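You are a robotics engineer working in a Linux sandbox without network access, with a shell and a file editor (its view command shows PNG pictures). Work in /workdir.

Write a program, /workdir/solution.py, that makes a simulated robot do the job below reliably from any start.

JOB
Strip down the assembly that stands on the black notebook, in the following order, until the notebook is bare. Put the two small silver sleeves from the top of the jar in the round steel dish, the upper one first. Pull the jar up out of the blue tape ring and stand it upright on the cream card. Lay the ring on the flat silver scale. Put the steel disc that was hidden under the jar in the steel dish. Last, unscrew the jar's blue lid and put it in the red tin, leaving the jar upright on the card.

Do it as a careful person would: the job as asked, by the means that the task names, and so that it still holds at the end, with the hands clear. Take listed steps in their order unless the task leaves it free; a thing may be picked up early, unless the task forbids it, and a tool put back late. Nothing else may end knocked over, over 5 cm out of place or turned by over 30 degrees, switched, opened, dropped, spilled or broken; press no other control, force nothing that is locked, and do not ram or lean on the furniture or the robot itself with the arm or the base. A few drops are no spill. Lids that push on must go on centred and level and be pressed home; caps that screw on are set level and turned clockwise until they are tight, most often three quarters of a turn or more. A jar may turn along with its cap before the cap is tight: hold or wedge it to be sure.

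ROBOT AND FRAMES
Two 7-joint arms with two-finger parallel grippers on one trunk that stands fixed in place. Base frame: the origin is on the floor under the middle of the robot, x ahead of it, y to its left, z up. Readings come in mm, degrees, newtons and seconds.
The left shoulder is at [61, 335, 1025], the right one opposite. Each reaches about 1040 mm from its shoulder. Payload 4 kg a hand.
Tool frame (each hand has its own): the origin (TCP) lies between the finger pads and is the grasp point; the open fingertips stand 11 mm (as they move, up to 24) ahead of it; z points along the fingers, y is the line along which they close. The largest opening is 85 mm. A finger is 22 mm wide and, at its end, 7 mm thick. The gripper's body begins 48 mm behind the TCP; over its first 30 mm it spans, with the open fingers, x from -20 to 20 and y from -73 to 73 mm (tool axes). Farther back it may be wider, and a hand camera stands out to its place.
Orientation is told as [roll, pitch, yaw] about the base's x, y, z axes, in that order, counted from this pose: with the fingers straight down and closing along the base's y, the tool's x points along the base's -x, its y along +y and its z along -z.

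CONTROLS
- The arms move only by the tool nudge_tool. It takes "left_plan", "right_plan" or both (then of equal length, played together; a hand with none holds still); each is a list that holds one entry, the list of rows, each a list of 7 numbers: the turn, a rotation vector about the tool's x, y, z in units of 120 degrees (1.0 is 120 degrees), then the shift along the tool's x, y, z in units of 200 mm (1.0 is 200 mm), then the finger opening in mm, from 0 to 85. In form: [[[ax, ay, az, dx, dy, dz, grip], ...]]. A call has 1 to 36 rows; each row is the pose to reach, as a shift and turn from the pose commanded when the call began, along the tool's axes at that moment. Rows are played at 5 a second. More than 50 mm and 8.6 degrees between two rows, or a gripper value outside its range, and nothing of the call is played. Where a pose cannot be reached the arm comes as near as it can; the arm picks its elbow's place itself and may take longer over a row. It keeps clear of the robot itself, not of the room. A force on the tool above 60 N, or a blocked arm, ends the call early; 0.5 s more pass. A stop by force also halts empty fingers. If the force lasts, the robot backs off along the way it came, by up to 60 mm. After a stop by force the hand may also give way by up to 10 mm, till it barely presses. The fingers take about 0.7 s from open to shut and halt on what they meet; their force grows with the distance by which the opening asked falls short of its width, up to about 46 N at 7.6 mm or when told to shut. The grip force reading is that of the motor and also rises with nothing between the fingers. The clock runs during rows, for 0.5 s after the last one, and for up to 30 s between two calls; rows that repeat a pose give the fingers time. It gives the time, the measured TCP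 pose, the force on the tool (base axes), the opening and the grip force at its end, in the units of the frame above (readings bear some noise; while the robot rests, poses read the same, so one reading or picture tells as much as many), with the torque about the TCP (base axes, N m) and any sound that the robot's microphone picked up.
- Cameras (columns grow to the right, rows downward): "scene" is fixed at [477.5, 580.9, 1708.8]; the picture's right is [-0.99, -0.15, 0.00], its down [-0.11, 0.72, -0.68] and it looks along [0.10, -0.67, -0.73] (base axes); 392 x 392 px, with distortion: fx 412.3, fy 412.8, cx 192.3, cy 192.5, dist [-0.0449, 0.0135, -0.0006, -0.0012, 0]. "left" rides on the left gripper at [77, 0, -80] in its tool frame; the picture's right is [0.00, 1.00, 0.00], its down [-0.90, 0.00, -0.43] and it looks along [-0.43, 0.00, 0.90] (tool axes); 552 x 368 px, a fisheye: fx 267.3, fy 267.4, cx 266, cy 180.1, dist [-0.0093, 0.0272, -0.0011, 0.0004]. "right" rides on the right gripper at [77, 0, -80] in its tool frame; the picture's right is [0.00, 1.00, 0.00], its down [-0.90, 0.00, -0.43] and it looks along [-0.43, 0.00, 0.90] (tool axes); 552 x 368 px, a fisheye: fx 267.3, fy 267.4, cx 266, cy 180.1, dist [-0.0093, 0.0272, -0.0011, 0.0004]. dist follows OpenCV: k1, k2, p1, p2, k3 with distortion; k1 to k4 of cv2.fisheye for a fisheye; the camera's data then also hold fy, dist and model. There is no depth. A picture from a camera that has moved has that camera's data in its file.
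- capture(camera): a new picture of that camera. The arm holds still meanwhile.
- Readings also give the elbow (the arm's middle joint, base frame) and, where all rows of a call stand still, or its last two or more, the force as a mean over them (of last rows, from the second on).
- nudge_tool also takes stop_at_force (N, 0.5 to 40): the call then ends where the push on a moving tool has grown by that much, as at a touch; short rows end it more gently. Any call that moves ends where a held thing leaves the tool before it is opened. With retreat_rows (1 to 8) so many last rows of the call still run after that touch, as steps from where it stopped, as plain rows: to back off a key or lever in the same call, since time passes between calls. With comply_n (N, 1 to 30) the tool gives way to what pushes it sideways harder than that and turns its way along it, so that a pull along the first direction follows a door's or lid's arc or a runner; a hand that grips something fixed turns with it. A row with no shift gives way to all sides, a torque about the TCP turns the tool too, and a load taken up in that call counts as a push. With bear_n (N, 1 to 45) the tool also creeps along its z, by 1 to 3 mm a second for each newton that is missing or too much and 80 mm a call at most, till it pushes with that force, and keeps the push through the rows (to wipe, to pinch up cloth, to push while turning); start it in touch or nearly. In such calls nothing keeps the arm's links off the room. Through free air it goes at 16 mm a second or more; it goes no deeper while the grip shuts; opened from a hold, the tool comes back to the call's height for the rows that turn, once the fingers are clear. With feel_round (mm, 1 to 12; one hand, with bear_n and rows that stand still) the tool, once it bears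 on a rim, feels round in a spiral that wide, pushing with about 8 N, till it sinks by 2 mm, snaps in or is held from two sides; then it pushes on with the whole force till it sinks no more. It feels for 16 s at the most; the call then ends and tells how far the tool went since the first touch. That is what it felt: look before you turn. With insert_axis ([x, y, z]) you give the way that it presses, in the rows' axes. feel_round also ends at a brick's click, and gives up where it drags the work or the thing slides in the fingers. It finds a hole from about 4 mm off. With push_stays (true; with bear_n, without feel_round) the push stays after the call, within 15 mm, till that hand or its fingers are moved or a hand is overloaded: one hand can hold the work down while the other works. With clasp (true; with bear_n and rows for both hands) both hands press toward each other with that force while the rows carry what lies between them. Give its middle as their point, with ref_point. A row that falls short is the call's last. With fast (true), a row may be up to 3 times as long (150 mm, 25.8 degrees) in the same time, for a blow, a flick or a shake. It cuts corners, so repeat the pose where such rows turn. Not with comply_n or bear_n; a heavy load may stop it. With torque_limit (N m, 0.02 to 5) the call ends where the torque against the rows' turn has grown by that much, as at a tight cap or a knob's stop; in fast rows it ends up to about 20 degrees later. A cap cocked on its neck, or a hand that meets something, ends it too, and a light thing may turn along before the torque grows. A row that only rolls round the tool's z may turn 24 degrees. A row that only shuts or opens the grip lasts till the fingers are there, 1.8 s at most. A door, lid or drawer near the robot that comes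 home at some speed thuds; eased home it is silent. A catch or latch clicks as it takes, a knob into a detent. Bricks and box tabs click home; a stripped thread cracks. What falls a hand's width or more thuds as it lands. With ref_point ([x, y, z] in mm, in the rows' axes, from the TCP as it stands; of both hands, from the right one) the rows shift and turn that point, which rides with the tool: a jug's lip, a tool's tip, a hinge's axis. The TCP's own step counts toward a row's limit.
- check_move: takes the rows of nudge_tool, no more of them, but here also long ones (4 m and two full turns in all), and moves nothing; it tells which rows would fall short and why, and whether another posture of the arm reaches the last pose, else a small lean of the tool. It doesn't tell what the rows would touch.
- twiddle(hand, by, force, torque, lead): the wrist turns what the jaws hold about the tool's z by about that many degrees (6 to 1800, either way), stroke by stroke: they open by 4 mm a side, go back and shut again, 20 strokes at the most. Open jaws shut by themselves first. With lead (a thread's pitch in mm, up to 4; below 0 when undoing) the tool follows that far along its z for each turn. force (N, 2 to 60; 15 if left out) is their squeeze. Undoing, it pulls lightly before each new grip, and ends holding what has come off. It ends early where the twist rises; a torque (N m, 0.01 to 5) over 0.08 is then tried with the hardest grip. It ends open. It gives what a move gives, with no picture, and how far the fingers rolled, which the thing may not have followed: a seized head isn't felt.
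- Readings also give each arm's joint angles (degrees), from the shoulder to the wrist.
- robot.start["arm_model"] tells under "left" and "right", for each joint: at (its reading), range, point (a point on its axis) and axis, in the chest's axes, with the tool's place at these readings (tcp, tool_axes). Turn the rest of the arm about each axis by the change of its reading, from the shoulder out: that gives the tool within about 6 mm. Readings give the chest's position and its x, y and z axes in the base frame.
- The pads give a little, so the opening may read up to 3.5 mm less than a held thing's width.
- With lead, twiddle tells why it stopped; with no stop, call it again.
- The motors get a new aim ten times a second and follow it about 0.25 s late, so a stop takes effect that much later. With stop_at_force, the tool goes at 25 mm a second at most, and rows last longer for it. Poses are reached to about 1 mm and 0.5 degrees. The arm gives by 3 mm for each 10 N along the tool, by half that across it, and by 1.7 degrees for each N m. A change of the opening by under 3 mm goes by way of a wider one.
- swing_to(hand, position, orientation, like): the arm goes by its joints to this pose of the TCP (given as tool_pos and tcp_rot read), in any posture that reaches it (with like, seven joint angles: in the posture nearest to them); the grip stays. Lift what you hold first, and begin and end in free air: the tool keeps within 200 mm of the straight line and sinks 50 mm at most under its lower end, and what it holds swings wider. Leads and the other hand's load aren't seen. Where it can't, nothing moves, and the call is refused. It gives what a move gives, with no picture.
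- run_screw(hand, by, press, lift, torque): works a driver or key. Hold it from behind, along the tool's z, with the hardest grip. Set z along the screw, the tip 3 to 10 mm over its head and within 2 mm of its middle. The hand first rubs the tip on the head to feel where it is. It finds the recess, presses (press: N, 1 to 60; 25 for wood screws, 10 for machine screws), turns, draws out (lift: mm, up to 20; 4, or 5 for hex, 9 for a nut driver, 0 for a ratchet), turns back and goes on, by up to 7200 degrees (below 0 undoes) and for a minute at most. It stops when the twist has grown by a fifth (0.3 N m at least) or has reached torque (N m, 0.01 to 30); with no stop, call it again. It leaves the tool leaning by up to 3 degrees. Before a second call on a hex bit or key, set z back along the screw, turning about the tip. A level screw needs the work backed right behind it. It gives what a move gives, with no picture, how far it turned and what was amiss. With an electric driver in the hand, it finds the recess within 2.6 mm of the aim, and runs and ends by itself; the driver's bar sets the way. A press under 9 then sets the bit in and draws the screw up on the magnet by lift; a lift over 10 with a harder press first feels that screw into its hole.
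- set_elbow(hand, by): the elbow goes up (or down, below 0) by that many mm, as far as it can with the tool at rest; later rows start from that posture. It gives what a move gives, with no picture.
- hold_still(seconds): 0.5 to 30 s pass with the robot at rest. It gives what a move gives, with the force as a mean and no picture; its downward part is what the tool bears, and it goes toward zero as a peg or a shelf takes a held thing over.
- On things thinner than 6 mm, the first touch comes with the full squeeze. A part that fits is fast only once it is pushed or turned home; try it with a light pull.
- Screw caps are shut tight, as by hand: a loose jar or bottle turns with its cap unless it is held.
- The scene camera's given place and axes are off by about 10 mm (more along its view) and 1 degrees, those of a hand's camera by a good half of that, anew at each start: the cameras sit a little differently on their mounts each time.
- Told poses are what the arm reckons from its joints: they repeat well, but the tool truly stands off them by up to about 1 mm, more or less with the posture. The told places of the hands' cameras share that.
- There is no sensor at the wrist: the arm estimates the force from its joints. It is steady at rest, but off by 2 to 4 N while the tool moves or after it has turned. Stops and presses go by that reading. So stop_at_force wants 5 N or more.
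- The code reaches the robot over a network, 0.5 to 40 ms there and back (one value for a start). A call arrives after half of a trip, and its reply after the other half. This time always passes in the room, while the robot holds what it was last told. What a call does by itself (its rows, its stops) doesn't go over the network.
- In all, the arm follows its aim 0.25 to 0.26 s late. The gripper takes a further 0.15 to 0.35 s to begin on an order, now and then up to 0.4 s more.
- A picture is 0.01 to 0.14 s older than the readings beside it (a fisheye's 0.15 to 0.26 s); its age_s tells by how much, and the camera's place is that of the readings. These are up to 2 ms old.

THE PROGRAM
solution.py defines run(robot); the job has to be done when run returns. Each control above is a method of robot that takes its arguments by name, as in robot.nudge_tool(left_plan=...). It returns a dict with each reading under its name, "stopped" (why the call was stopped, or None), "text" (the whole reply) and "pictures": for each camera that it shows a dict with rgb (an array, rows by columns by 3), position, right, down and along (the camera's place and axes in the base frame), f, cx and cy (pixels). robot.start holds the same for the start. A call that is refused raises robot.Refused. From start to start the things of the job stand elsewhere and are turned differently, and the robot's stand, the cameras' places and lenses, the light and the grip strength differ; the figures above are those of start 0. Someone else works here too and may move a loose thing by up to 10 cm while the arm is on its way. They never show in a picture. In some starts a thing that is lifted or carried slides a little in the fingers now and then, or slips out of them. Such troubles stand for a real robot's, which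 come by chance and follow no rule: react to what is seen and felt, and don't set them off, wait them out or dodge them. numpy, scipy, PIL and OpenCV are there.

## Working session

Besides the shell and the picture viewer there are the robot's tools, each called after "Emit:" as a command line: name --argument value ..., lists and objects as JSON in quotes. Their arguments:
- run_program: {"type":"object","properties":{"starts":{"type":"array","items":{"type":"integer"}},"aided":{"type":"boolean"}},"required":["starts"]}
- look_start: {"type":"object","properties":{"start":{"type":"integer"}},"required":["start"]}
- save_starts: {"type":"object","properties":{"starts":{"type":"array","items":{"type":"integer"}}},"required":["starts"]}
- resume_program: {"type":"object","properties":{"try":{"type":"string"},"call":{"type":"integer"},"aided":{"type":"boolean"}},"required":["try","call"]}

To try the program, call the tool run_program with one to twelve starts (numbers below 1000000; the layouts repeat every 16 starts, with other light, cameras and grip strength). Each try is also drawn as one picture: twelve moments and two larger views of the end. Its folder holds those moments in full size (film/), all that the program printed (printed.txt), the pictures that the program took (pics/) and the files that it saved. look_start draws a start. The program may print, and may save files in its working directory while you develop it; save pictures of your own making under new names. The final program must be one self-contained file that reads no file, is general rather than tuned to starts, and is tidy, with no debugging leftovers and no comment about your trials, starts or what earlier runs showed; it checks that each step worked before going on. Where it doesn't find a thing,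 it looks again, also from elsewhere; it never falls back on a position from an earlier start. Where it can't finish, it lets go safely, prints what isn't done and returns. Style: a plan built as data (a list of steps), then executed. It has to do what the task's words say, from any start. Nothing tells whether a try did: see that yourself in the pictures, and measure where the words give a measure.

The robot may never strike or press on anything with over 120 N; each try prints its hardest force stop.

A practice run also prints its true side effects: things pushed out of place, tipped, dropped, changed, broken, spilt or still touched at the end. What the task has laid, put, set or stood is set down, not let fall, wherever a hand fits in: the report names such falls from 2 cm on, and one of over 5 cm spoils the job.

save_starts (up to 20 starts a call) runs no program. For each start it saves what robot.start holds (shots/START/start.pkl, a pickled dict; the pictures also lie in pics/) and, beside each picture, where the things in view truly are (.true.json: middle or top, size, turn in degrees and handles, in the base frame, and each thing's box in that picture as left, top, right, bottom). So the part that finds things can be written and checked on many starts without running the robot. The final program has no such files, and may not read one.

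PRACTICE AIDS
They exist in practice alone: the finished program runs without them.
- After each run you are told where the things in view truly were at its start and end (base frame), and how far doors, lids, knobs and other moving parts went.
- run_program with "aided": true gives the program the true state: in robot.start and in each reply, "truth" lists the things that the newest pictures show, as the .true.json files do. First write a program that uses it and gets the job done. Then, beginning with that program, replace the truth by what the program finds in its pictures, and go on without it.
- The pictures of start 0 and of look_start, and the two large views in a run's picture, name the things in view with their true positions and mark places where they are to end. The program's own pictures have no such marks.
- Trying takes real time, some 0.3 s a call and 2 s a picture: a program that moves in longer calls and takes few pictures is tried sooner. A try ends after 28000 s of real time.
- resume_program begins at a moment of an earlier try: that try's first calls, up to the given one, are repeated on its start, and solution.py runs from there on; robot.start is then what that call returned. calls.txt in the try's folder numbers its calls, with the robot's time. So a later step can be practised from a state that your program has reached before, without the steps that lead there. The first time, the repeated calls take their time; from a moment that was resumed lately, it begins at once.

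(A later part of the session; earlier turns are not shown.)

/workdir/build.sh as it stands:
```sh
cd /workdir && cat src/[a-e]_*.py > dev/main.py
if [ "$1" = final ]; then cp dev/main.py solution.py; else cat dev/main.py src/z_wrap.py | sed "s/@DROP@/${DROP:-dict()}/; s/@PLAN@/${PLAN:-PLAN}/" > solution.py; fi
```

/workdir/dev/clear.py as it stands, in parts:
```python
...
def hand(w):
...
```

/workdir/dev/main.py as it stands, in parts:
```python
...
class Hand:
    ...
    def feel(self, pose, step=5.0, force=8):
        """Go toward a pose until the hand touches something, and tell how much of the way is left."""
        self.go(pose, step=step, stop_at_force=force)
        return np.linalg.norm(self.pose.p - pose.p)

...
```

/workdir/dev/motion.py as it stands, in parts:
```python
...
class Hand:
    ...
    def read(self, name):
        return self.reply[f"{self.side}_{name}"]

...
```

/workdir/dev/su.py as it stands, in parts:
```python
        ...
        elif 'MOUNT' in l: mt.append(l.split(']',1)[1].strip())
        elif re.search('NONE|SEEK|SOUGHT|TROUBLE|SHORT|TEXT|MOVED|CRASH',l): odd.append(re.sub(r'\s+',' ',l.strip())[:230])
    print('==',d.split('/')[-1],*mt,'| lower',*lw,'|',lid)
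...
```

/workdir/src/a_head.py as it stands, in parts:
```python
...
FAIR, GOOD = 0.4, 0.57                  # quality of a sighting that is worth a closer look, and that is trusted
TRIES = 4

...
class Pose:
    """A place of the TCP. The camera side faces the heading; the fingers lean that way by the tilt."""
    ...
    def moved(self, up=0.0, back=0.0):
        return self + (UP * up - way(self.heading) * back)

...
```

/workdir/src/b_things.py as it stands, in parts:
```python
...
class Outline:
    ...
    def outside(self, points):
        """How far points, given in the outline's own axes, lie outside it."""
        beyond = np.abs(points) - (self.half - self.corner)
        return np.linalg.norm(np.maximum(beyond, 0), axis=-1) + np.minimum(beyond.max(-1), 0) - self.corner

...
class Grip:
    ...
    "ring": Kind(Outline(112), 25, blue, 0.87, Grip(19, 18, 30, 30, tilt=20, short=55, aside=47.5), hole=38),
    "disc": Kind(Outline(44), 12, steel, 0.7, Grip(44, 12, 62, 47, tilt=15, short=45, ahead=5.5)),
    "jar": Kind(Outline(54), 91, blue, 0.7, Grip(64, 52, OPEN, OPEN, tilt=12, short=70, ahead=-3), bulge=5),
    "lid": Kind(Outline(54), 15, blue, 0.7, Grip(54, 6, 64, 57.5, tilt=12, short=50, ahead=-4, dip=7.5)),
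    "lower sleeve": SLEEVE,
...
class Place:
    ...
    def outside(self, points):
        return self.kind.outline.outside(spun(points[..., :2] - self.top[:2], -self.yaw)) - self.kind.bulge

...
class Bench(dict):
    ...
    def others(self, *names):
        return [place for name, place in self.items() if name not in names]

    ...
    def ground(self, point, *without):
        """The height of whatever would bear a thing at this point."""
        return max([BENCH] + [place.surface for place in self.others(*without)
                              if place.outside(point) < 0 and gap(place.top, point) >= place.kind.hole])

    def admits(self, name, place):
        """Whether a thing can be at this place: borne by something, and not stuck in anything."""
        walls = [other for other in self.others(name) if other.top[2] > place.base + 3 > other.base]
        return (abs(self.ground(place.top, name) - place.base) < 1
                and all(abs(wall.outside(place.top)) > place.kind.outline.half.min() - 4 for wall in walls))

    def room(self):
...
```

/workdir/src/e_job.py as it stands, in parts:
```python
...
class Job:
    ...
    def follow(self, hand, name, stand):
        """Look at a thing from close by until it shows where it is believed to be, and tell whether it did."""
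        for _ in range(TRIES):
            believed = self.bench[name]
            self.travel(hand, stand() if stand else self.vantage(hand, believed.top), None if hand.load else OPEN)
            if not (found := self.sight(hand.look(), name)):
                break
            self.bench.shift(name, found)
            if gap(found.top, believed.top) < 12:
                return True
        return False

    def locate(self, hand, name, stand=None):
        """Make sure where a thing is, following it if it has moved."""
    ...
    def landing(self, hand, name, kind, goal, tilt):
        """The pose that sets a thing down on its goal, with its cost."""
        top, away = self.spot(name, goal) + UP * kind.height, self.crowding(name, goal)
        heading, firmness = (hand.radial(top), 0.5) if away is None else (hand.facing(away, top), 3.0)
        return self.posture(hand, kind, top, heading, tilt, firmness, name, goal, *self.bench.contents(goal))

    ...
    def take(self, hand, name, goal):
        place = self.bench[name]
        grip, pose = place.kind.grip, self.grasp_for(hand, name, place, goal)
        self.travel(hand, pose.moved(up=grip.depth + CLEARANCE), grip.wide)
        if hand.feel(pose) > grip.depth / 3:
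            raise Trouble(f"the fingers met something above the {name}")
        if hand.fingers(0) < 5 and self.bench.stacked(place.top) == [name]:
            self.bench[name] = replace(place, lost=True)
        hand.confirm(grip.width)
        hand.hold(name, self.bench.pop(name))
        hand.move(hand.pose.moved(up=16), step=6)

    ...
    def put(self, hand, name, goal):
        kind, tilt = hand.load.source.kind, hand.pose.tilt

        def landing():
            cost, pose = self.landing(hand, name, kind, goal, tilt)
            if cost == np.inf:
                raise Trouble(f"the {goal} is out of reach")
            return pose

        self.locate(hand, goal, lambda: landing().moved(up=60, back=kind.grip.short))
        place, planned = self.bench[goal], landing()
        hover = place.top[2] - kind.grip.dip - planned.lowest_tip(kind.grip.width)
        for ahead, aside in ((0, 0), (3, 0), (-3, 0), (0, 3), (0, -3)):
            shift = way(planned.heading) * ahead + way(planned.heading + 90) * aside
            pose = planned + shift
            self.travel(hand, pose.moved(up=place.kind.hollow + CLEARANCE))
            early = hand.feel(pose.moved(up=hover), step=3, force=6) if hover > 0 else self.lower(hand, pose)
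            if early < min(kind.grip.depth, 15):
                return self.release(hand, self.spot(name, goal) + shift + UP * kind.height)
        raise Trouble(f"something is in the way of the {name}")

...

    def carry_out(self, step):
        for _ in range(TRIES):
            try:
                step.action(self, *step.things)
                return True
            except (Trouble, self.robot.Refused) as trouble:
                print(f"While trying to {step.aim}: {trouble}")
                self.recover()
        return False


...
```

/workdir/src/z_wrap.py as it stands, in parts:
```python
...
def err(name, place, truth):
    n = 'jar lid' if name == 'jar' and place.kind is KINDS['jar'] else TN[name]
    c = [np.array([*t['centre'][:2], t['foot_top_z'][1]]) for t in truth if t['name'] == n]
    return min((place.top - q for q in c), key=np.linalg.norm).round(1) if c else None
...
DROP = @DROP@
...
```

```bash
cd /workdir && cp -r src dev/src_017 && python3 - <<'E'
import re
def sub(f,a,b):
    s=open(f).read(); assert s.count(a)==1,(f,a,s.count(a)); open(f,'w').write(s.replace(a,b))
B='src/b_things.py'; E='src/e_job.py'; A='src/a_head.py'
sub(B,'''        """Whether a thing can be at this place: borne by something, and not stuck in anything."""
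        walls = [other for other in self.others(name) if other.top[2] > place.base + 3 > other.base]
        return (abs(self.ground(place.top, name) - place.base) < 1
                and all(abs(wall.outside(place.top)) > place.kind.outline.half.min() - 4 for wall in walls))
''','''        """Whether a thing can be at this place: borne by something, and clear of all that is too high to lean on."""
        radius = place.kind.outline.half.min()
        walls = [other for other in self.others(name) if other.top[2] - radius > place.base > other.base - 3]
        return (abs(self.ground(place.top, name) - place.base) < 1
                and all(abs(wall.outside(place.top)) > radius - 4 for wall in walls))
''')
sub(B,'Grip(44, 12, 62, 47, tilt=15, short=45, ahead=5.5)','Grip(44, 9, 62, 47, tilt=7.5, short=45, ahead=5.5)')
sub(B,'Grip(54, 6, 64, 57.5, tilt=12, short=50, ahead=-4, dip=7.5)','Grip(54, 8, 64, 57.5, tilt=12, short=50, ahead=-4, dip=9.5)')
sub(E,'if hand.feel(pose) > grip.depth / 3:','if hand.feel(pose) > min(0.6 * grip.depth, 12):')
sub(E,'''        self.locate(hand, goal, lambda: landing().moved(up=60, back=kind.grip.short))
''','''        def stand():
            pose = landing().moved(up=60, back=kind.grip.short)
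            return Pose(pose.p, pose.heading, max(tilt, 15))

        self.locate(hand, goal, stand)
''')
sub(E,'''    def carry_out(self, step):
        for _ in range(TRIES):''','''    def carry_out(self, step):
        for _ in range(TRIES):''')
sub(E,'''        for _ in range(TRIES):
            believed''','''        for _ in range(4):
            believed''')
sub(A,'TRIES = 4','TRIES = 7                               # at each step of the plan')
sub('dev/su.py',"moved([\\d.]+) err(.*)'","moved([\\d.]+) err(None|\\[.*?\\])'")
sub('dev/su.py',"MOVED|CRASH","MOVED|CRASH|DROP")
E
grep -n "early < min" src/e_job.py; python3 dev/su.py 016 | cut -c1-220 | head -30; cat dev/slide.py
```

```text
323:            if early < min(kind.grip.depth, 15):
== 016_start77 0.11 [6] 0.14 [6, 6] 0.19 [6] 0.11 [6, 6] | lower -0.6 -0.9 -0.7 | 
   big jar#30:[1.3, 1.8, -0.7]
    239.8 DROP ring 4 [622. -1. 979.]
    243.5 #149 r n3 [ 615.6 -146.2 994.7] h13 t20 o0 -> [615.7, -146.4, 994.7] F[0.4, -0.9, 0.0] w0.0 q[29, 27, 14, 86, -6, 49, -1] SHORT None
    243.5 TROUBLE Trouble('the ring slipped out of the fingers')
    247.8 SEEK 32 ring 2.7s [] true [([644.0, -43.0, 923.0], 11)]
    253.4 SEEK 33 ring 2.7s [] true [([644.0, -43.0, 923.0], 11)]
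    259.1 SEEK 34 ring 2.8s [] true [([644.0, -43.0, 923.0], 11)]
    259.1 TROUBLE Trouble('cannot find the ring')
    265.9 SEEK 35 ring 2.6s [] true [([644.0, -43.0, 923.0], 11)]
    271.4 SEEK 36 ring 2.6s [] true [([644.0, -43.0, 923.0], 11)]
    276.9 SEEK 37 ring 3.0s [] true [([644.0, -43.0, 923.0], 11)]
    276.9 TROUBLE Trouble('cannot find the ring')
    283.8 SEEK 38 ring 2.5s [] true [([644.0, -43.0, 923.0], 11)]
    289.2 SEEK 39 ring 2.8s [] true [([644.0, -43.0, 923.0], 11)]
    294.9 SEEK 40 ring 2.7s [] true [([644.0, -43.0, 923.0], 11)]
== 016_start82 0.17 [6] 0.08 [6, 6] 0.22 [6] 0.17 [6, 6] | lower -1.0 0.2 3.5 0.4 -0.2 | 
    243.7 DROP ring 14 [ 614. -93. 1000.]
    248.9 #151 r n3 [ 610. -175.1 1007.3] h11 t20 o0 -> [610.6, -175.0, 1006.8] F[0.6, 0.5, -1.3] w0.0 q[31, 25, 22, 87, -11, 50, 4] SHORT None
    248.9 TROUBLE Trouble('the ring slipped out of the fingers')
    253.3 SEEK 32 ring 2.7s [([631, -172, 943], 0.91, False), ([631, -172, 943], 0.91, False), ([621, -186, 943], 0.43, False)] true [([632.0, -172.0, 930.0], 0)]
    moved disc#36:60.8
    299.4 TEXT 186 nudge_tool ['stopped in row 3 (left hand): the held thing left the tool; the commanded pose is now the measured one'] stopped in row 3 (left hand): the held thing left the tool; the commanded pose is n
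    300.6 #187 l n3 [700.1 116. 954.2] h-19 t15 o0 -> [700.1, 116.1, 953.9] F[0.6, 0.1, -0.1] w0.0 q[21, 44, 7, 61, -6, 61, 5] SHORT stopped in row 3 (left hand): the held thing left the tool; the commanded pose is now t
    300.6 TROUBLE Trouble('the disc slipped out of the fingers')
    305.2 SEEK 38 disc 2.0s [([711, 113, 925], 0.86, False), ([711, 113, 925], 0.86, False), ([679, -202, 930], 0.48, False)] true [([711.0, 113.0, 919.0], 0)]
    316.8 DROP disc 13 [643. 463. 987.]
    322.1 #200 l n3 [634. 521.4 988.5] h20 t15 o0 -> [633.9, 520.6, 988.6] F[0.4, 1.0, -0.1] w0.0 q[-8, 32, 17, 76, -10, 58, 5] SHORT None
    322.1 TROUBLE Trouble('the disc slipped out of the fingers')
    326.5 SEEK 40 disc 2.1s [([680, 309, 912], 0.77, False), ([680, 309, 912], 0.77, False), ([659, 527, 936], 0.44, False)] true [([680.0, 308.0, 906.0], 0)]
import sys; sys.path.insert(0,'/workdir/dev')
from rv import *
for d in sorted(sum((glob.glob(f'/workdir/runs/{a}*') for a in sys.argv[1:]),[])):
    try: L=load(d.split('/')[-1])
    except Exception: continue
    out=[]
    for e in L:
        if e['load']:
            c=[t for t in e['truth'] if t['name']==TN[e['load']]]
            if not c: continue
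            t=min(c,key=lambda t:np.linalg.norm(t['centre']-e['tcp']))
            h=bearing(e['axes'][:,0]); r=np.array(t['centre'])-e['tcp']; r[:2]=spun(r[:2],-h)
            out.append(f"{e['load'][:2]}{r.round().astype(int).tolist()}t{t['tilt']}".replace(' ',''))
    print(d.split('/')[-1],*out[:8])
```

```bash
cd /workdir && DROP="{'jar':2,'ring':1}" sh build.sh && python3 -c "import ast;ast.parse(open('solution.py').read())"
```

```text
(no output)
```

Emit:
run_program --starts '[77,83,100,103,105,106]' --aided true

```text
start 77: the program ran to its end; ended at 383 s after 218 calls; force stops 0; side effects: jar tipped; picture: runs/018_start77/film.png
truly, at the start (base frame, mm): aluminium spacer middle [657.0, 50.0, 1046.0], turned -90.0 degrees; steel dish middle [712.0, 191.0, 918.0], turned -92.0 degrees; aluminium spacer middle [657.0, 50.0, 1026.0], turned -90.0 degrees; sample jar middle [657.0, 50.0, 969.0], turned -90.0 degrees; route card middle [492.0, -90.0, 900.0], turned 2.0 degrees; masking tape middle [657.0, 50.0, 925.0], turned -90.0 degrees; parts scale pan top [675.0, -310.0, 918.0], turned -90.0 degrees; steel disc middle [657.0, 50.0, 919.0], turned -90.0 degrees; reject tin middle [685.0, -154.0, 918.0], turned -1.0 degrees; jar lid middle [657.0, 50.0, 1009.0], turned -90.0 degrees; parts scale tare button middle [571.0, -365.0, 919.0], slid to -0.0 (shut 0.0, open 2.0); notebook middle [657.0, 50.0, 906.0], turned -90.0 degrees; parts scale middle [657.0, -310.0, 909.0], turned -90.0 degrees
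truly, at the end (base frame, mm): aluminium spacer middle [692.0, 211.0, 914.0], turned -83.0 degrees; steel dish middle [709.0, 192.0, 918.0], turned -93.0 degrees; aluminium spacer middle [683.0, 189.0, 914.0], turned -98.0 degrees; sample jar middle [808.0, 395.0, 32.0], turned -137.0 degrees; route card middle [492.0, -90.0, 900.0], turned 2.0 degrees; masking tape middle [657.0, 50.0, 925.0], turned -90.0 degrees; parts scale pan top [675.0, -310.0, 918.0], turned -90.0 degrees; steel disc middle [657.0, 50.0, 919.0], turned -90.0 degrees; reject tin middle [685.0, -154.0, 918.0], turned -1.0 degrees; parts scale tare button middle [571.0, -365.0, 919.0], slid to -0.0 (shut 0.0, open 2.0); parts scale middle [657.0, -310.0, 909.0], turned -90.0 degrees; orange switch cable middle [863.0, -554.0, 1069.0]; vee block middle [777.0, 550.0, 914.0], turned -90.0 degrees; aluminium tag middle [762.0, 650.0, 901.0], turned -93.0 degrees; sample stand middle [887.0, 550.0, 912.0], turned -90.0 degrees; aluminium tag middle [817.0, 650.0, 901.0], turned -89.0 degrees
truly, parts that move: parts scale tare button slides from 0 (shut) to 2 (open) mm: -0 at the start, -0 to -0 on the way, -0 at the end; start button slides from 0 (shut) to 4 (open) mm: -0 at the start, -0 to -0 on the way, -0 at the end
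While trying to stand the jar on the card: the jar slipped out of the fingers
While trying to stand the jar on the card: the jar slipped out of the fingers
While trying to stand the jar on the card: cannot find the jar
While trying to stand the jar on the card: cannot find the jar
While trying to stand the jar on the card: cannot find the jar
While trying to stand the jar on the card: cannot find the jar
While trying to stand the jar on the card: cannot find the jar
Not done: stand the jar on the card; lay the ring on the scale; put the disc in the dish; unscrew the lid; put the lid in the tin; leave the jar upright on the card

start 83: the program ran to its end; ended at 417 s after 262 calls; force stops 0; side effects: jar tipped; picture: runs/018_start83/film.png
truly, at the start (base frame, mm): aluminium spacer middle [670.0, 11.0, 1046.0], turned -90.0 degrees; steel dish middle [779.0, 303.0, 918.0], turned -29.0 degrees; aluminium spacer middle [670.0, 11.0, 1026.0], turned -90.0 degrees; sample jar middle [670.0, 11.0, 969.0], turned -90.0 degrees; route card middle [643.0, -136.0, 900.0], turned -11.0 degrees; masking tape middle [670.0, 11.0, 925.0], turned -90.0 degrees; parts scale pan top [688.0, -349.0, 918.0], turned -90.0 degrees; steel disc middle [670.0, 11.0, 919.0], turned -90.0 degrees; reject tin middle [788.0, -153.0, 918.0], turned 121.0 degrees; jar lid middle [670.0, 11.0, 1009.0], turned -90.0 degrees; parts scale tare button middle [584.0, -404.0, 919.0], slid to -0.0 (shut 0.0, open 2.0); notebook middle [670.0, 11.0, 906.0], turned -90.0 degrees
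truly, at the end (base frame, mm): aluminium spacer middle [758.0, 284.0, 914.0], turned -61.0 degrees; steel dish middle [777.0, 303.0, 918.0], turned -28.0 degrees; aluminium spacer middle [751.0, 307.0, 914.0], turned -21.0 degrees; sample jar middle [623.0, -150.0, 932.0], turned 177.0 degrees; route card middle [642.0, -135.0, 900.0], turned -10.0 degrees; masking tape middle [670.0, 11.0, 925.0], turned -90.0 degrees; parts scale pan top [688.0, -349.0, 918.0], turned -90.0 degrees; steel disc middle [670.0, 11.0, 919.0], turned -90.0 degrees; reject tin middle [788.0, -153.0, 918.0], turned 121.0 degrees; parts scale tare button middle [584.0, -404.0, 919.0], slid to -0.0 (shut 0.0, open 2.0); parts scale middle [670.0, -349.0, 909.0], turned -90.0 degrees; jar lid middle [622.0, -190.0, 932.0], turned 177.0 degrees; vee block middle [790.0, 511.0, 914.0], turned -90.0 degrees; orange switch cable middle [913.0, -554.0, 1069.0]; aluminium tag middle [775.0, 611.0, 901.0], turned -93.0 degrees; sample stand middle [900.0, 511.0, 912.0], turned -90.0 degrees
truly, parts that move: parts scale tare button slides from 0 (shut) to 2 (open) mm: -0 at the start, -0 to -0 on the way, -0 at the end
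While trying to stand the jar on the card: the jar slipped out of the fingers
While trying to stand the jar on the card: cannot find the jar
While trying to stand the jar on the card: cannot find the jar
While trying to stand the jar on the card: cannot find the jar
While trying to stand the jar on the card: cannot find the jar
While trying to stand the jar on the card: cannot find the jar
While trying to stand the jar on the card: cannot find the jar
Not done: stand the jar on the card; lay the ring on the scale; put the disc in the dish; unscrew the lid; put the lid in the tin; leave the jar upright on the card

start 100: the program ran to its end; ended at 564 s after 375 calls; force stops 0; side effects: none; picture: runs/018_start100/film.png
truly, at the start (base frame, mm): aluminium spacer middle [569.0, 100.0, 1046.0], turned -90.0 degrees; steel dish middle [637.0, 402.0, 918.0], turned 4.0 degrees; aluminium spacer middle [569.0, 100.0, 1026.0], turned -90.0 degrees; sample jar middle [569.0, 100.0, 969.0], turned -90.0 degrees; route card middle [525.0, -60.0, 900.0], turned -16.0 degrees; masking tape middle [569.0, 100.0, 925.0], turned -90.0 degrees; parts scale pan top [587.0, -260.0, 918.0], turned -90.0 degrees; steel disc middle [569.0, 100.0, 919.0], turned -90.0 degrees; reject tin middle [726.0, -90.0, 918.0], turned -97.0 degrees; jar lid middle [569.0, 100.0, 1009.0], turned -90.0 degrees; parts scale tare button middle [483.0, -315.0, 919.0], slid to -0.0 (shut 0.0, open 2.0); parts scale middle [569.0, -260.0, 909.0], turned -90.0 degrees; notebook middle [569.0, 100.0, 906.0], turned -90.0 degrees
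truly, at the end (base frame, mm): aluminium spacer middle [613.0, 386.0, 914.0], turned -43.0 degrees; steel dish middle [634.0, 401.0, 918.0], turned 4.0 degrees; aluminium spacer middle [609.0, 410.0, 914.0], turned -15.0 degrees; sample jar middle [525.0, -61.0, 944.0], turned -103.0 degrees; route card middle [524.0, -61.0, 900.0], turned -16.0 degrees; masking tape middle [525.0, -167.0, 928.0], turned -146.0 degrees; parts scale pan top [587.0, -260.0, 918.0], turned -90.0 degrees; steel disc middle [569.0, 100.0, 919.0], turned -90.0 degrees; reject tin middle [726.0, -90.0, 918.0], turned -97.0 degrees; parts scale tare button middle [483.0, -315.0, 919.0], slid to -0.0 (shut 0.0, open 2.0); parts scale middle [569.0, -260.0, 909.0], turned -90.0 degrees; orange switch cable middle [863.0, -504.0, 1069.0]; vee block middle [689.0, 600.0, 914.0], turned -90.0 degrees; sample stand middle [799.0, 600.0, 912.0], turned -90.0 degrees; jar lid middle [525.0, -61.0, 984.0], turned -103.0 degrees; notebook middle [569.0, 100.0, 906.0], turned -90.0 degrees
truly, parts that move: parts scale tare button slides from 0 (shut) to 2 (open) mm: -0 at the start, -0 to -0 on the way, -0 at the end; start button slides from 0 (shut) to 4 (open) mm: -0 at the start, -0 to -0 on the way, -0 at the end; laser switch turns from 0 (shut) to 90 (open) degrees: 90 at the start, 90 to 90 on the way, 90 at the end
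While trying to stand the jar on the card: the jar slipped out of the fingers
While trying to lay the ring on the scale: the ring slipped out of the fingers
While trying to lay the ring on the scale: cannot find the ring
While trying to lay the ring on the scale: cannot find the ring
While trying to lay the ring on the scale: cannot find the ring
While trying to lay the ring on the scale: cannot find the ring
While trying to lay the ring on the scale: the right hand did not get through (out of reach)
While trying to lay the ring on the scale: something is in the way of the ring
Not done: lay the ring on the scale; put the disc in the dish; unscrew the lid; put the lid in the tin; leave the jar upright on the card

start 103: the program ran to its end; ended at 353 s after 255 calls; force stops 0; side effects: none; picture: runs/018_start103/film.png
truly, at the start (base frame, mm): aluminium spacer middle [651.0, 150.0, 1046.0], turned -90.0 degrees; steel dish middle [696.0, 390.0, 918.0], turned -137.0 degrees; aluminium spacer middle [651.0, 150.0, 1026.0], turned -90.0 degrees; sample jar middle [651.0, 150.0, 969.0], turned -90.0 degrees; route card middle [612.0, -7.0, 900.0], turned -58.0 degrees; masking tape middle [651.0, 150.0, 925.0], turned -90.0 degrees; parts scale pan top [669.0, -210.0, 918.0], turned -90.0 degrees; steel disc middle [651.0, 150.0, 919.0], turned -90.0 degrees; reject tin middle [823.0, 49.0, 918.0], turned -90.0 degrees; jar lid middle [651.0, 150.0, 1009.0], turned -90.0 degrees; parts scale tare button middle [565.0, -265.0, 919.0], slid to -0.0 (shut 0.0, open 2.0); notebook middle [651.0, 150.0, 906.0], turned -90.0 degrees; parts scale middle [651.0, -210.0, 909.0], turned -90.0 degrees
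truly, at the end (base frame, mm): aluminium spacer middle [651.0, 150.0, 1046.0], turned -90.0 degrees; steel dish middle [696.0, 390.0, 918.0], turned -137.0 degrees; aluminium spacer middle [651.0, 150.0, 1026.0], turned -90.0 degrees; sample jar middle [651.0, 150.0, 969.0], turned -90.0 degrees; route card middle [612.0, -7.0, 900.0], turned -58.0 degrees; masking tape middle [651.0, 150.0, 925.0], turned -90.0 degrees; parts scale pan top [669.0, -210.0, 918.0], turned -90.0 degrees; steel disc middle [651.0, 150.0, 919.0], turned -90.0 degrees; reject tin middle [823.0, 49.0, 918.0], turned -90.0 degrees; parts scale tare button middle [565.0, -265.0, 919.0], slid to -0.0 (shut 0.0, open 2.0); jar lid middle [651.0, 150.0, 1009.0], turned -90.0 degrees; parts scale middle [651.0, -210.0, 909.0], turned -90.0 degrees; notebook middle [651.0, 150.0, 906.0], turned -90.0 degrees; orange switch cable middle [963.0, -454.0, 1069.0]; vee block middle [771.0, 650.0, 914.0], turned -90.0 degrees; start button middle [845.0, -662.0, 962.0], slid to -0.0 (shut 0.0, open 4.0)
truly, parts that move: parts scale tare button slides from 0 (shut) to 2 (open) mm: -0 at the start, -0 to -0 on the way, -0 at the end; start button slides from 0 (shut) to 4 (open) mm: -0 at the start, -0 to -0 on the way, -0 at the end; focus button slides from 0 (shut) to 4 (open) mm: -0 at the start, -0 to -0 on the way, -0 at the end
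While trying to find the assembly: the left hand did not get through (out of reach)
While trying to find the assembly: the left hand did not get through (out of reach)
While trying to find the assembly: the left hand did not get through (out of reach)
While trying to find the assembly: the left hand did not get through (out of reach)
While trying to find the assembly: the left hand did not get through (out of reach)
While trying to find the assembly: the left hand did not get through (out of reach)
While trying to find the assembly: the left hand did not get through (out of reach)
Not done: find the assembly; find where its parts are to go; put the upper sleeve in the dish; slide the upper sleeve aside; put the lower sleeve in the dish; slide the lower sleeve aside; stand the jar on the card; lay the ring on the scale; put the disc in the dish; unscrew the lid; put the lid in the tin; leave the jar upright on the card

start 105: the program ran to its end; ended at 409 s after 242 calls; force stops 0; side effects: jar tipped; picture: runs/018_start105/film.png
truly, at the start (base frame, mm): aluminium spacer middle [709.0, 50.0, 1046.0], turned -90.0 degrees; steel dish middle [588.0, 226.0, 918.0], turned 43.0 degrees; aluminium spacer middle [709.0, 50.0, 1026.0], turned -90.0 degrees; sample jar middle [709.0, 50.0, 969.0], turned -90.0 degrees; route card middle [546.0, -167.0, 900.0], turned -88.0 degrees; masking tape middle [709.0, 50.0, 925.0], turned -90.0 degrees; parts scale pan top [727.0, -310.0, 918.0], turned -90.0 degrees; steel disc middle [709.0, 50.0, 919.0], turned -90.0 degrees; reject tin middle [726.0, -136.0, 918.0], turned 54.0 degrees; jar lid middle [709.0, 50.0, 1009.0], turned -90.0 degrees
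truly, at the end (base frame, mm): aluminium spacer middle [560.0, 220.0, 914.0], turned -82.0 degrees; steel dish middle [585.0, 227.0, 918.0], turned 43.0 degrees; aluminium spacer middle [565.0, 243.0, 914.0], turned -30.0 degrees; sample jar middle [51.0, -335.0, 32.0], turned 107.0 degrees; route card middle [546.0, -167.0, 900.0], turned -88.0 degrees; masking tape middle [709.0, 50.0, 925.0], turned -90.0 degrees; parts scale pan top [727.0, -310.0, 918.0], turned -90.0 degrees; steel disc middle [709.0, 50.0, 919.0], turned -90.0 degrees; reject tin middle [726.0, -136.0, 918.0], turned 54.0 degrees; parts scale tare button middle [623.0, -365.0, 919.0], slid to -0.0 (shut 0.0, open 2.0); parts scale middle [709.0, -310.0, 909.0], turned -90.0 degrees; orange switch cable middle [913.0, -554.0, 1069.0]; vee block middle [829.0, 550.0, 914.0], turned -90.0 degrees; aluminium tag middle [814.0, 650.0, 901.0], turned -93.0 degrees; notebook middle [709.0, 50.0, 906.0], turned -90.0 degrees; sample stand middle [939.0, 550.0, 912.0], turned -90.0 degrees
truly, parts that move: parts scale tare button slides from 0 (shut) to 2 (open) mm: -0 at the start, -0 to -0 on the way, -0 at the end; start button slides from 0 (shut) to 4 (open) mm: -0 at the start, -0 to -0 on the way, -0 at the end
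While trying to stand the jar on the card: the jar slipped out of the fingers
While trying to stand the jar on the card: cannot find the jar
While trying to stand the jar on the card: cannot find the jar
While trying to stand the jar on the card: cannot find the jar
While trying to stand the jar on the card: cannot find the jar
While trying to stand the jar on the card: cannot find the jar
While trying to stand the jar on the card: cannot find the jar
Not done: stand the jar on the card; lay the ring on the scale; put the disc in the dish; unscrew the lid; put the lid in the tin; leave the jar upright on the card

start 106: the program ran to its end; ended at 478 s after 284 calls; force stops 0; side effects: none; picture: runs/018_start106/film.png
truly, at the start (base frame, mm): aluminium spacer middle [608.0, 100.0, 1046.0], turned -90.0 degrees; steel dish middle [625.0, 460.0, 918.0], turned 51.0 degrees; aluminium spacer middle [608.0, 100.0, 1026.0], turned -90.0 degrees; sample jar middle [608.0, 100.0, 969.0], turned -90.0 degrees; route card middle [578.0, -71.0, 900.0], turned 46.0 degrees; masking tape middle [608.0, 100.0, 925.0], turned -90.0 degrees; parts scale pan top [626.0, -260.0, 918.0], turned -90.0 degrees; steel disc middle [608.0, 100.0, 919.0], turned -90.0 degrees; reject tin middle [801.0, -63.0, 918.0], turned 16.0 degrees; jar lid middle [608.0, 100.0, 1009.0], turned -90.0 degrees; parts scale tare button middle [522.0, -315.0, 919.0], slid to -0.0 (shut 0.0, open 2.0); notebook middle [608.0, 100.0, 906.0], turned -90.0 degrees; parts scale middle [608.0, -260.0, 909.0], turned -90.0 degrees
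truly, at the end (base frame, mm): aluminium spacer middle [603.0, 443.0, 914.0], turned -63.0 degrees; steel dish middle [623.0, 459.0, 918.0], turned 51.0 degrees; aluminium spacer middle [598.0, 466.0, 914.0], turned -25.0 degrees; sample jar middle [578.0, -71.0, 944.0], turned -93.0 degrees; route card middle [578.0, -71.0, 900.0], turned 46.0 degrees; masking tape middle [621.0, -259.0, 930.0], turned -136.0 degrees; parts scale pan top [626.0, -260.0, 918.0], turned -90.0 degrees; steel disc middle [636.0, 462.0, 910.0], turned -55.0 degrees; reject tin middle [800.0, -64.0, 918.0], turned 16.0 degrees; parts scale tare button middle [522.0, -315.0, 919.0], slid to -0.0 (shut 0.0, open 2.0); parts scale middle [608.0, -260.0, 909.0], turned -90.0 degrees; vee block middle [728.0, 600.0, 914.0], turned -90.0 degrees; orange switch cable middle [913.0, -504.0, 1069.0]; notebook middle [608.0, 100.0, 906.0], turned -90.0 degrees; sample stand middle [838.0, 600.0, 912.0], turned -90.0 degrees; aluminium tag middle [713.0, 700.0, 901.0], turned -93.0 degrees
truly, parts that move: parts scale tare button slides from 0 (shut) to 2 (open) mm: -0 at the start, -0 to -0 on the way, -0 at the end; start button slides from 0 (shut) to 4 (open) mm: -0 at the start, -0 to -0 on the way, -0 at the end
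While trying to stand the jar on the card: the jar slipped out of the fingers
While trying to stand the jar on the card: the jar slipped out of the fingers
While trying to lay the ring on the scale: the ring slipped out of the fingers
The job is done.
```

```bash
cd /workdir && head -42 runs/018_start103/trace.txt | cut -c1-200; for s in 77 83 100 105 106; do echo == $s; grep -A2 "DROP jar" runs/018_start$s/trace.txt | cut -c1-130; done
```

```text
   0.0 STEP bring the hands over the bench
   5.5 #1 l n25 [ 600.  400. 1150.] h0 t27 o85 -> [599.8, 400.0, 1149.9] F[2.2, -2.2, -0.2] w85.3 q[129, -17, 127, 81, 14, 62, -1] 
  11.1 #2 r n25 [ 600. -400. 1150.] h0 t27 o85 -> [600.2, -399.9, 1149.4] F[0.1, -1.4, -1.8] w85.3 q[19, 14, 39, 80, -18, 64, 22] 
  11.1 STEP find the assembly
  13.9 #3 l n11 [ 600.  150. 1150.] h0 t27 o85 -> [600.0, 149.7, 1149.7] F[2.3, -2.1, -1.7] w85.3 q[167, -23, 125, 75, 36, 71, -42] 
  18.2 #6 r n11 [ 600. -150. 1150.] h0 t27 o85 -> [600.3, -150.0, 1149.6] F[0.3, -0.7, -0.7] w85.3 q[48, 18, 35, 74, -4, 65, -15] 
  22.6 #9 l n11 [ 600.  400. 1150.] h0 t27 o85 -> [599.6, 400.6, 1149.9] F[1.4, -2.7, 0.2] w85.3 q[123, -19, 117, 81, 20, 63, -6] 
  25.1 #10 r n10 [ 676.1   71.6 1120.4] h40 t25 o85 -> [675.7, 72.0, 1119.9] F[0.1, -1.5, -0.8] w85.3 q[36, 46, 19, 29, -19, 82, 12] 
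  28.5 #13 r n9 [ 586.5  142.3 1117. ] h-10 t30 o85 -> [586.2, 142.6, 1117.2] F[0.6, -0.3, -1.8] w85.3 q[61, 51, 40, 24, -8, 90, -51] 
  31.9 #16 r n9 [ 607.5  118.6 1110.1] h40 t38 o85 -> [607.3, 118.6, 1110.7] F[-0.2, -1.1, -1.4] w85.3 q[49, 30, 18, 68, -15, 46, 10] 
  35.3 #19 r n9 [ 627.    93.7 1117. ] h90 t30 o85 -> [626.8, 93.4, 1116.6] F[-0.5, -0.4, -1.3] w85.3 q[25, 51, -3, 21, -24, 93, 59] 
  38.7 #22 r n9 [ 596.4  109.4 1123.8] h40 t18 o85 -> [596.3, 109.4, 1124.2] F[0.9, -0.4, -1.3] w85.3 q[43, 45, 14, 28, -12, 89, 4] 
  41.4 #25 r n5 [ 573.7  194.6 1120.4] h40 t25 o85 -> [573.9, 194.9, 1120.3] F[0.1, -1.4, -1.5] w85.3 q[51, 46, 15, 30, -10, 80, -3] 
  42.5 MOUNT [ -0.08  -2.8  -18.34   0.07  -0.22   0.57] 0.12 [6]
  42.5 MOUNT [  1.28  -2.93 -18.41   0.02  -0.68   0.55] 0.12 [6, 6]
  48.4 #28 r n22 [ 600. -400. 1150.] h0 t27 o85 -> [600.5, -400.3, 1150.1] F[-0.2, 0.0, -1.9] w85.3 q[14, 14, 33, 80, -16, 64, 20] 
  50.5 #29 l n8 [ 641.8  235.9 1120.4] h-17 t25 o85 -> [641.7, 235.7, 1119.7] F[1.8, -2.8, 0.1] w85.3 q[149, -29, 119, 75, 29, 65, -11] 
  53.9 #32 l n9 [ 634.3  189.  1117. ] h-67 t30 o85 -> [634.5, 188.6, 1117.4] F[0.8, -2.3, -0.4] w85.3 q[145, -45, 100, 65, 28, 76, 37] 
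  57.3 #35 l n9 [ 597.   165.9 1110.1] h-17 t38 o85 -> [597.0, 166.1, 1110.6] F[2.5, -3.7, -0.4] w85.3 q[144, -15, 117, 98, 26, 39, -20] 
  60.9 TEXT 38 nudge_tool ['left hand out of reach, approached as far as the arm can: row 8 (row 8: joint 1 at its end (1 is at the shoulder); short by 5.0 mm and 5.0 degrees)'] None
  60.9 #38 l n9 [ 615.2  126.  1117. ] h33 t30 o85 -> [613.6, 130.8, 1116.7] F[1.3, -3.9, -0.1] w85.3 q[175, -46, 94, 70, 79, 102, -89] SHORT None
  60.9 TROUBLE Trouble('the left hand did not get through (out of reach)')
  62.6 #39 l n6 [ 600.  150. 1150.] h0 t27 o85 -> [599.9, 149.7, 1151.1] F[1.7, -3.1, -0.3] w85.3 q[160, -46, 78, 74, 73, 97, -61] 
  66.8 #42 r n11 [ 600. -150. 1150.] h0 t27 o85 -> [600.6, -149.3, 1149.3] F[0.7, -0.6, -2.0] w85.3 q[44, 18, 29, 74, 0, 64, -18] 
  71.1 #45 l n11 [ 600.  400. 1150.] h0 t27 o85 -> [599.1, 400.5, 1150.6] F[1.6, -2.9, 0.6] w85.3 q[126, -54, 63, 80, 73, 98, -39] 
  73.7 #46 r n10 [ 676.2   71.8 1120.4] h40 t25 o85 -> [676.8, 71.2, 1119.9] F[0.2, -1.5, -1.7] w85.3 q[35, 46, 14, 28, -15, 82, 11] 
  77.2 #49 r n9 [ 586.6  142.5 1117. ] h-10 t30 o85 -> [587.0, 142.6, 1116.6] F[0.0, 0.1, -1.2] w85.3 q[60, 51, 34, 24, -2, 90, -52] 
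  80.6 #52 r n9 [ 607.6  118.8 1110.1] h40 t38 o85 -> [607.7, 118.4, 1111.0] F[0.5, -0.9, -4.1] w85.3 q[46, 29, 13, 68, -11, 45, 8] 
  84.0 #55 r n9 [ 627.1   93.9 1117. ] h90 t30 o85 -> [627.6, 93.9, 1116.7] F[0.6, -3.1, -1.8] w85.3 q[24, 52, -7, 20, -20, 94, 58] 
  87.4 #58 r n9 [ 596.5  109.6 1123.8] h40 t18 o85 -> [596.5, 109.3, 1124.2] F[-0.5, -1.5, -1.3] w85.3 q[42, 45, 10, 28, -8, 90, 3] 
  90.0 #61 r n5 [ 573.8  194.8 1120.4] h40 t25 o85 -> [573.9, 195.2, 1121.0] F[0.7, -2.2, -1.5] w85.3 q[49, 46, 11, 29, -6, 81, -4] 
  91.0 MOUNT [ -0.16  -2.97 -18.28   0.1   -0.12   0.45] 0.16 [6]
  91.0 MOUNT [ 1.400e+00 -3.190e+00 -1.836e+01  1.000e-02 -6.700e-01  4.600e-01] 0.11 [6, 6]
  97.0 #64 r n22 [ 600. -400. 1150.] h0 t27 o85 -> [600.3, -400.5, 1150.0] F[0.1, -0.4, -0.8] w85.3 q[10, 13, 27, 80, -14, 63, 19] 
  99.2 #65 l n8 [ 642.2  236.  1120.4] h-17 t25 o85 -> [641.9, 235.7, 1121.2] F[2.0, -2.8, -0.1] w85.3 q[147, -56, 71, 74, 74, 94, -34] 
 102.5 #68 l n9 [ 634.6  189.1 1117. ] h-67 t30 o85 -> [634.4, 188.5, 1116.7] F[1.7, -2.9, 0.6] w85.3 q[151, -67, 60, 65, 68, 98, 17] 
 105.9 #71 l n9 [ 597.3  165.9 1110.1] h-17 t38 o85 -> [597.5, 165.5, 1110.6] F[1.9, -3.5, -0.7] w85.3 q[145, -53, 68, 98, 81, 82, -57] 
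 109.1 TEXT 74 nudge_tool ['left hand out of reach, approached as far as the arm can: row 8 (row 8: joint 1 at its end (1 is at the shoulder); short by 5.0 mm and 5.0 degrees)'] None
 109.1 #74 l n9 [ 615.6  126.  1117. ] h33 t30 o85 -> [613.3, 130.4, 1116.6] F[2.6, -1.8, -0.9] w85.3 q[176, -48, 92, 69, 80, 104, -90] SHORT None
 109.1 TROUBLE Trouble('the left hand did not get through (out of reach)')
 110.8 #75 l n6 [ 600.  150. 1150.] h0 t27 o85 -> [599.4, 151.0, 1150.0] F[2.3, -2.1, -0.1] w85.3 q[160, -48, 76, 75, 76, 99, -61] 
 115.1 #78 r n11 [ 600. -150. 1150.] h0 t27 o85 -> [600.0, -149.6, 1149.9] F[-0.6, -1.8, -2.8] w85.3 q[40, 18, 23, 74, 2, 65, -19] 
== 77
 212.9 DROP jar 4 [ 588.   -2. 1009.]
 217.0 #129 r n3 [ 474.3  -92.1 1015.1] h30 t15 o0 -> [474.6, -92.1, 1015.4] F[-0.5, -0.1, -0.3] w0.0 q[37, 15, 9, 97, -4, 54, 4] 
 217.0 TROUBLE Trouble('the jar slipped out of the fingers')
--
 243.4 DROP jar 8 [ 430. -127. 1017.]
 246.1 TEXT 144 nudge_tool ['heard: thud, thud, thud'] None
 247.7 #145 r n3 [ 429.7 -127.1 1016.8] h29 t15 o0 -> [429.9, -127.1, 1017.0] F[-0.3, 0.5, -0.2] w0.0 q[37, 7, 10, 106, -2, 51, 3]
== 83
 217.6 DROP jar 4 [ 629.  -63. 1009.]
 221.5 #131 r n3 [ 575.6 -159.7 1017.6] h19 t15 o0 -> [575.8, -159.5, 1017.4] F[0.2, -0.5, -1.5] w0.0 q[17, 23, -1, 85, 0, 57, 1] 
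 221.5 TROUBLE Trouble('the jar slipped out of the fingers')
== 100
 216.6 DROP jar 8 [ 478.  -72. 1017.]
 220.8 #129 r n3 [ 464.5  -96.2 1017. ] h31 t15 o0 -> [465.0, -96.0, 1017.4] F[1.6, -0.6, 0.7] w0.0 q[37, 13, 9, 99, -3, 53, 4] SH
 220.8 TROUBLE Trouble('the jar slipped out of the fingers')
== 105
 214.6 DROP jar 14 [ 477. -192. 1017.]
 219.5 TEXT 129 nudge_tool ['heard: thud, thud'] None
 219.5 #129 r n3 [ 476.5 -191.9 1017.3] h19 t22 o0 -> [476.5, -191.9, 1017.1] F[0.4, 1.1, 1.2] w0.0 q[35, 5, 19, 111, -4, 42, 5] S
== 106
 216.5 DROP jar 5 [ 562.   -2. 1010.]
 220.8 #129 r n3 [ 515.2 -103.7 1016.9] h27 t15 o0 -> [515.7, -103.6, 1016.9] F[0.3, -0.1, -1.0] w0.0 q[35, 18, 13, 92, -6, 55, 6]
 220.8 TROUBLE Trouble('the jar slipped out of the fingers')
--
 254.6 DROP jar 3 [ 534.  -66. 1006.]
 257.4 #151 r n3 [ 514.8 -103.3 1017.8] h27 t15 o0 -> [515.0, -103.7, 1017.9] F[0.7, -0.6, -2.4] w0.0 q[34, 18, 10, 92, -5, 55, 5]
 257.4 TROUBLE Trouble('the jar slipped out of the fingers')
```

```bash
cd /workdir && sed -n '/DROP ring/,$p' runs/018_start100/trace.txt | grep -v "^ *[0-9.]* #.* q\[[^]]*\] $" | cut -c1-250 | head -50
```

```text
 266.9 DROP ring 9 [ 525.  -45. 1035.]
 271.3 #162 r n3 [ 520.2 -162.3 1003.6] h14 t20 o0 -> [520.3, -162.4, 1003.6] F[-0.2, 2.1, -0.3] w0.0 q[33, 14, 15, 102, -2, 44, -5] SHORT None
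 271.3 TROUBLE Trouble('the ring slipped out of the fingers')
 275.6 SEEK 34 ring 2.0s [([537, -163, 925], 0.87, False), ([537, -163, 925], 0.87, False), ([550, -170, 925], 0.52, False)] true [([539.0, -163.0, 928.0], 16)]
 280.9 SIGHT 35 ring NONE 
 283.3 SIGHT 36 ring NONE 
 286.9 SEEK 37 ring 2.3s [([540, -162, 925], 0.93, False), ([540, -162, 925], 0.93, False)] true [([539.0, -163.0, 928.0], 16)]
 292.1 SEEK 38 ring 2.3s [([543, -162, 925], 0.8, False), ([543, -162, 925], 0.8, False), ([553, -184, 943], 0.56, False)] true [([539.0, -163.0, 928.0], 16)]
 298.4 SIGHT 39 ring [ 540.1 -168.   943. ] q0.61 moved20.8 err[  1.1  -5.  -18. ] 
 300.7 SIGHT 40 ring NONE 
 303.1 SIGHT 41 ring NONE 
 303.1 TROUBLE Trouble('cannot find the ring')
 308.0 SEEK 42 ring 2.2s [([537, -163, 925], 0.88, False), ([537, -163, 925], 0.88, False), ([547, -150, 925], 0.45, False)] true [([539.0, -163.0, 928.0], 16)]
 313.5 SIGHT 43 ring NONE 
 315.8 SIGHT 44 ring NONE 
 319.4 SEEK 45 ring 2.9s [([540, -162, 925], 0.94, False), ([540, -162, 925], 0.94, False)] true [([539.0, -163.0, 928.0], 16)]
 325.2 SEEK 46 ring 2.5s [([544, -162, 925], 0.83, False), ([544, -162, 925], 0.83, False), ([545, -175, 943], 0.72, False)] true [([539.0, -163.0, 928.0], 16)]
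 331.6 SIGHT 47 ring NONE 
 334.0 SIGHT 48 ring NONE 
 334.0 TROUBLE Trouble('cannot find the ring')
 338.7 SEEK 49 ring 2.1s [([537, -163, 925], 0.88, False), ([537, -163, 925], 0.88, False), ([550, -168, 925], 0.52, False)] true [([539.0, -163.0, 928.0], 16)]
 344.1 SIGHT 50 ring NONE 
 346.5 SIGHT 51 ring NONE 
 350.1 SEEK 52 ring 2.3s [([540, -162, 925], 0.94, False), ([540, -162, 925], 0.94, False), ([524, -149, 925], 0.4, False)] true [([539.0, -163.0, 928.0], 16)]
 355.8 SIGHT 53 ring NONE 
 360.2 SEEK 54 ring 2.3s [([541, -182, 943], 0.82, False), ([541, -182, 943], 0.82, False), ([544, -161, 925], 0.82, False)] true [([539.0, -163.0, 928.0], 16)]
 366.3 SIGHT 55 ring NONE 
 368.7 SIGHT 56 ring NONE 
 368.7 TROUBLE Trouble('cannot find the ring')
 373.3 SEEK 57 ring 2.2s [([537, -163, 925], 0.88, False), ([537, -163, 925], 0.88, False), ([550, -170, 925], 0.51, False)] true [([539.0, -163.0, 928.0], 16)]
 378.9 SIGHT 58 ring NONE 
 381.2 SIGHT 59 ring NONE 
 384.8 SEEK 60 ring 2.2s [([540, -163, 925], 0.93, False), ([540, -163, 925], 0.93, False)] true [([539.0, -163.0, 928.0], 16)]
 389.9 SEEK 61 ring 2.2s [([553, -184, 943], 0.55, False), ([547, -163, 925], 0.52, False), ([526, -165, 925], 0.52, False)] true [([539.0, -163.0, 928.0], 16)]
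 395.9 SIGHT 62 ring [ 540.2 -168.6  943. ] q0.60 moved20.6 err[  1.2  -5.6 -18. ] 
 398.3 SIGHT 63 ring NONE 
 400.7 SIGHT 64 ring NONE 
 400.7 TROUBLE Trouble('cannot find the ring')
 405.5 SEEK 65 ring 2.2s [([537, -163, 925], 0.86, False), ([537, -163, 925], 0.86, False), ([550, -169, 925], 0.49, False)] true [([539.0, -163.0, 928.0], 16)]
 411.1 SIGHT 66 ring NONE 
 413.4 SIGHT 67 ring NONE 
 417.0 SEEK 68 ring 2.5s [([540, -162, 925], 0.93, False), ([540, -162, 925], 0.93, False)] true [([539.0, -163.0, 928.0], 16)]
 422.4 SEEK 69 ring 2.6s [([543, -161, 925], 0.83, False), ([543, -161, 925], 0.83, False), ([554, -184, 943], 0.56, False)] true [([539.0, -163.0, 928.0], 16)]
 429.1 SIGHT 70 ring [ 540.  -168.1  943. ] q0.61 moved21.0 err[  1.   -5.1 -18. ] 
 431.4 SIGHT 71 ring [ 539.  -166.6  943. ] q0.57 moved1.9 err[ -0.   -3.6 -18. ] 
 442.7 SIGHT 72 scale [ 569.2 -259.3  918. ] q0.77 moved0.6 err[0.2 0.7 0. ] 
 446.0 #290 r n5 [ 572.3 -213.4  961.6] h8 t20 o0 -> [573.0, -213.6, 968.4] F[-4.6, 0.9, 10.4] w16.3 q[26, 20, 16, 101, -6, 38, 0] SHORT None
 446.0 TROUBLE Trouble('the right hand did not get through (out of reach)')
 451.4 #294 r n19 [ 505.3 -132.   927.6] h34 t20 o0 -> [507.2, -130.0, 953.9] F[0.2, 0.3, 0.3] w16.8 q[23, 18, 3, 107, -9, 36, 20] touch stopped in row 6 (right hand): the force on the tool changed by as much as was asked; the 
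 453.9 #296 r n18 [ 505.3 -132.   927.6] h34 t20 o0 -> [507.1, -130.0, 954.2] F[1.2, 1.3, 0.1] w16.8 q[24, 18, 3, 107, -9, 36, 20] touch stopped in row 4 (right hand): the force on the tool changed by as much as was asked; the 
```

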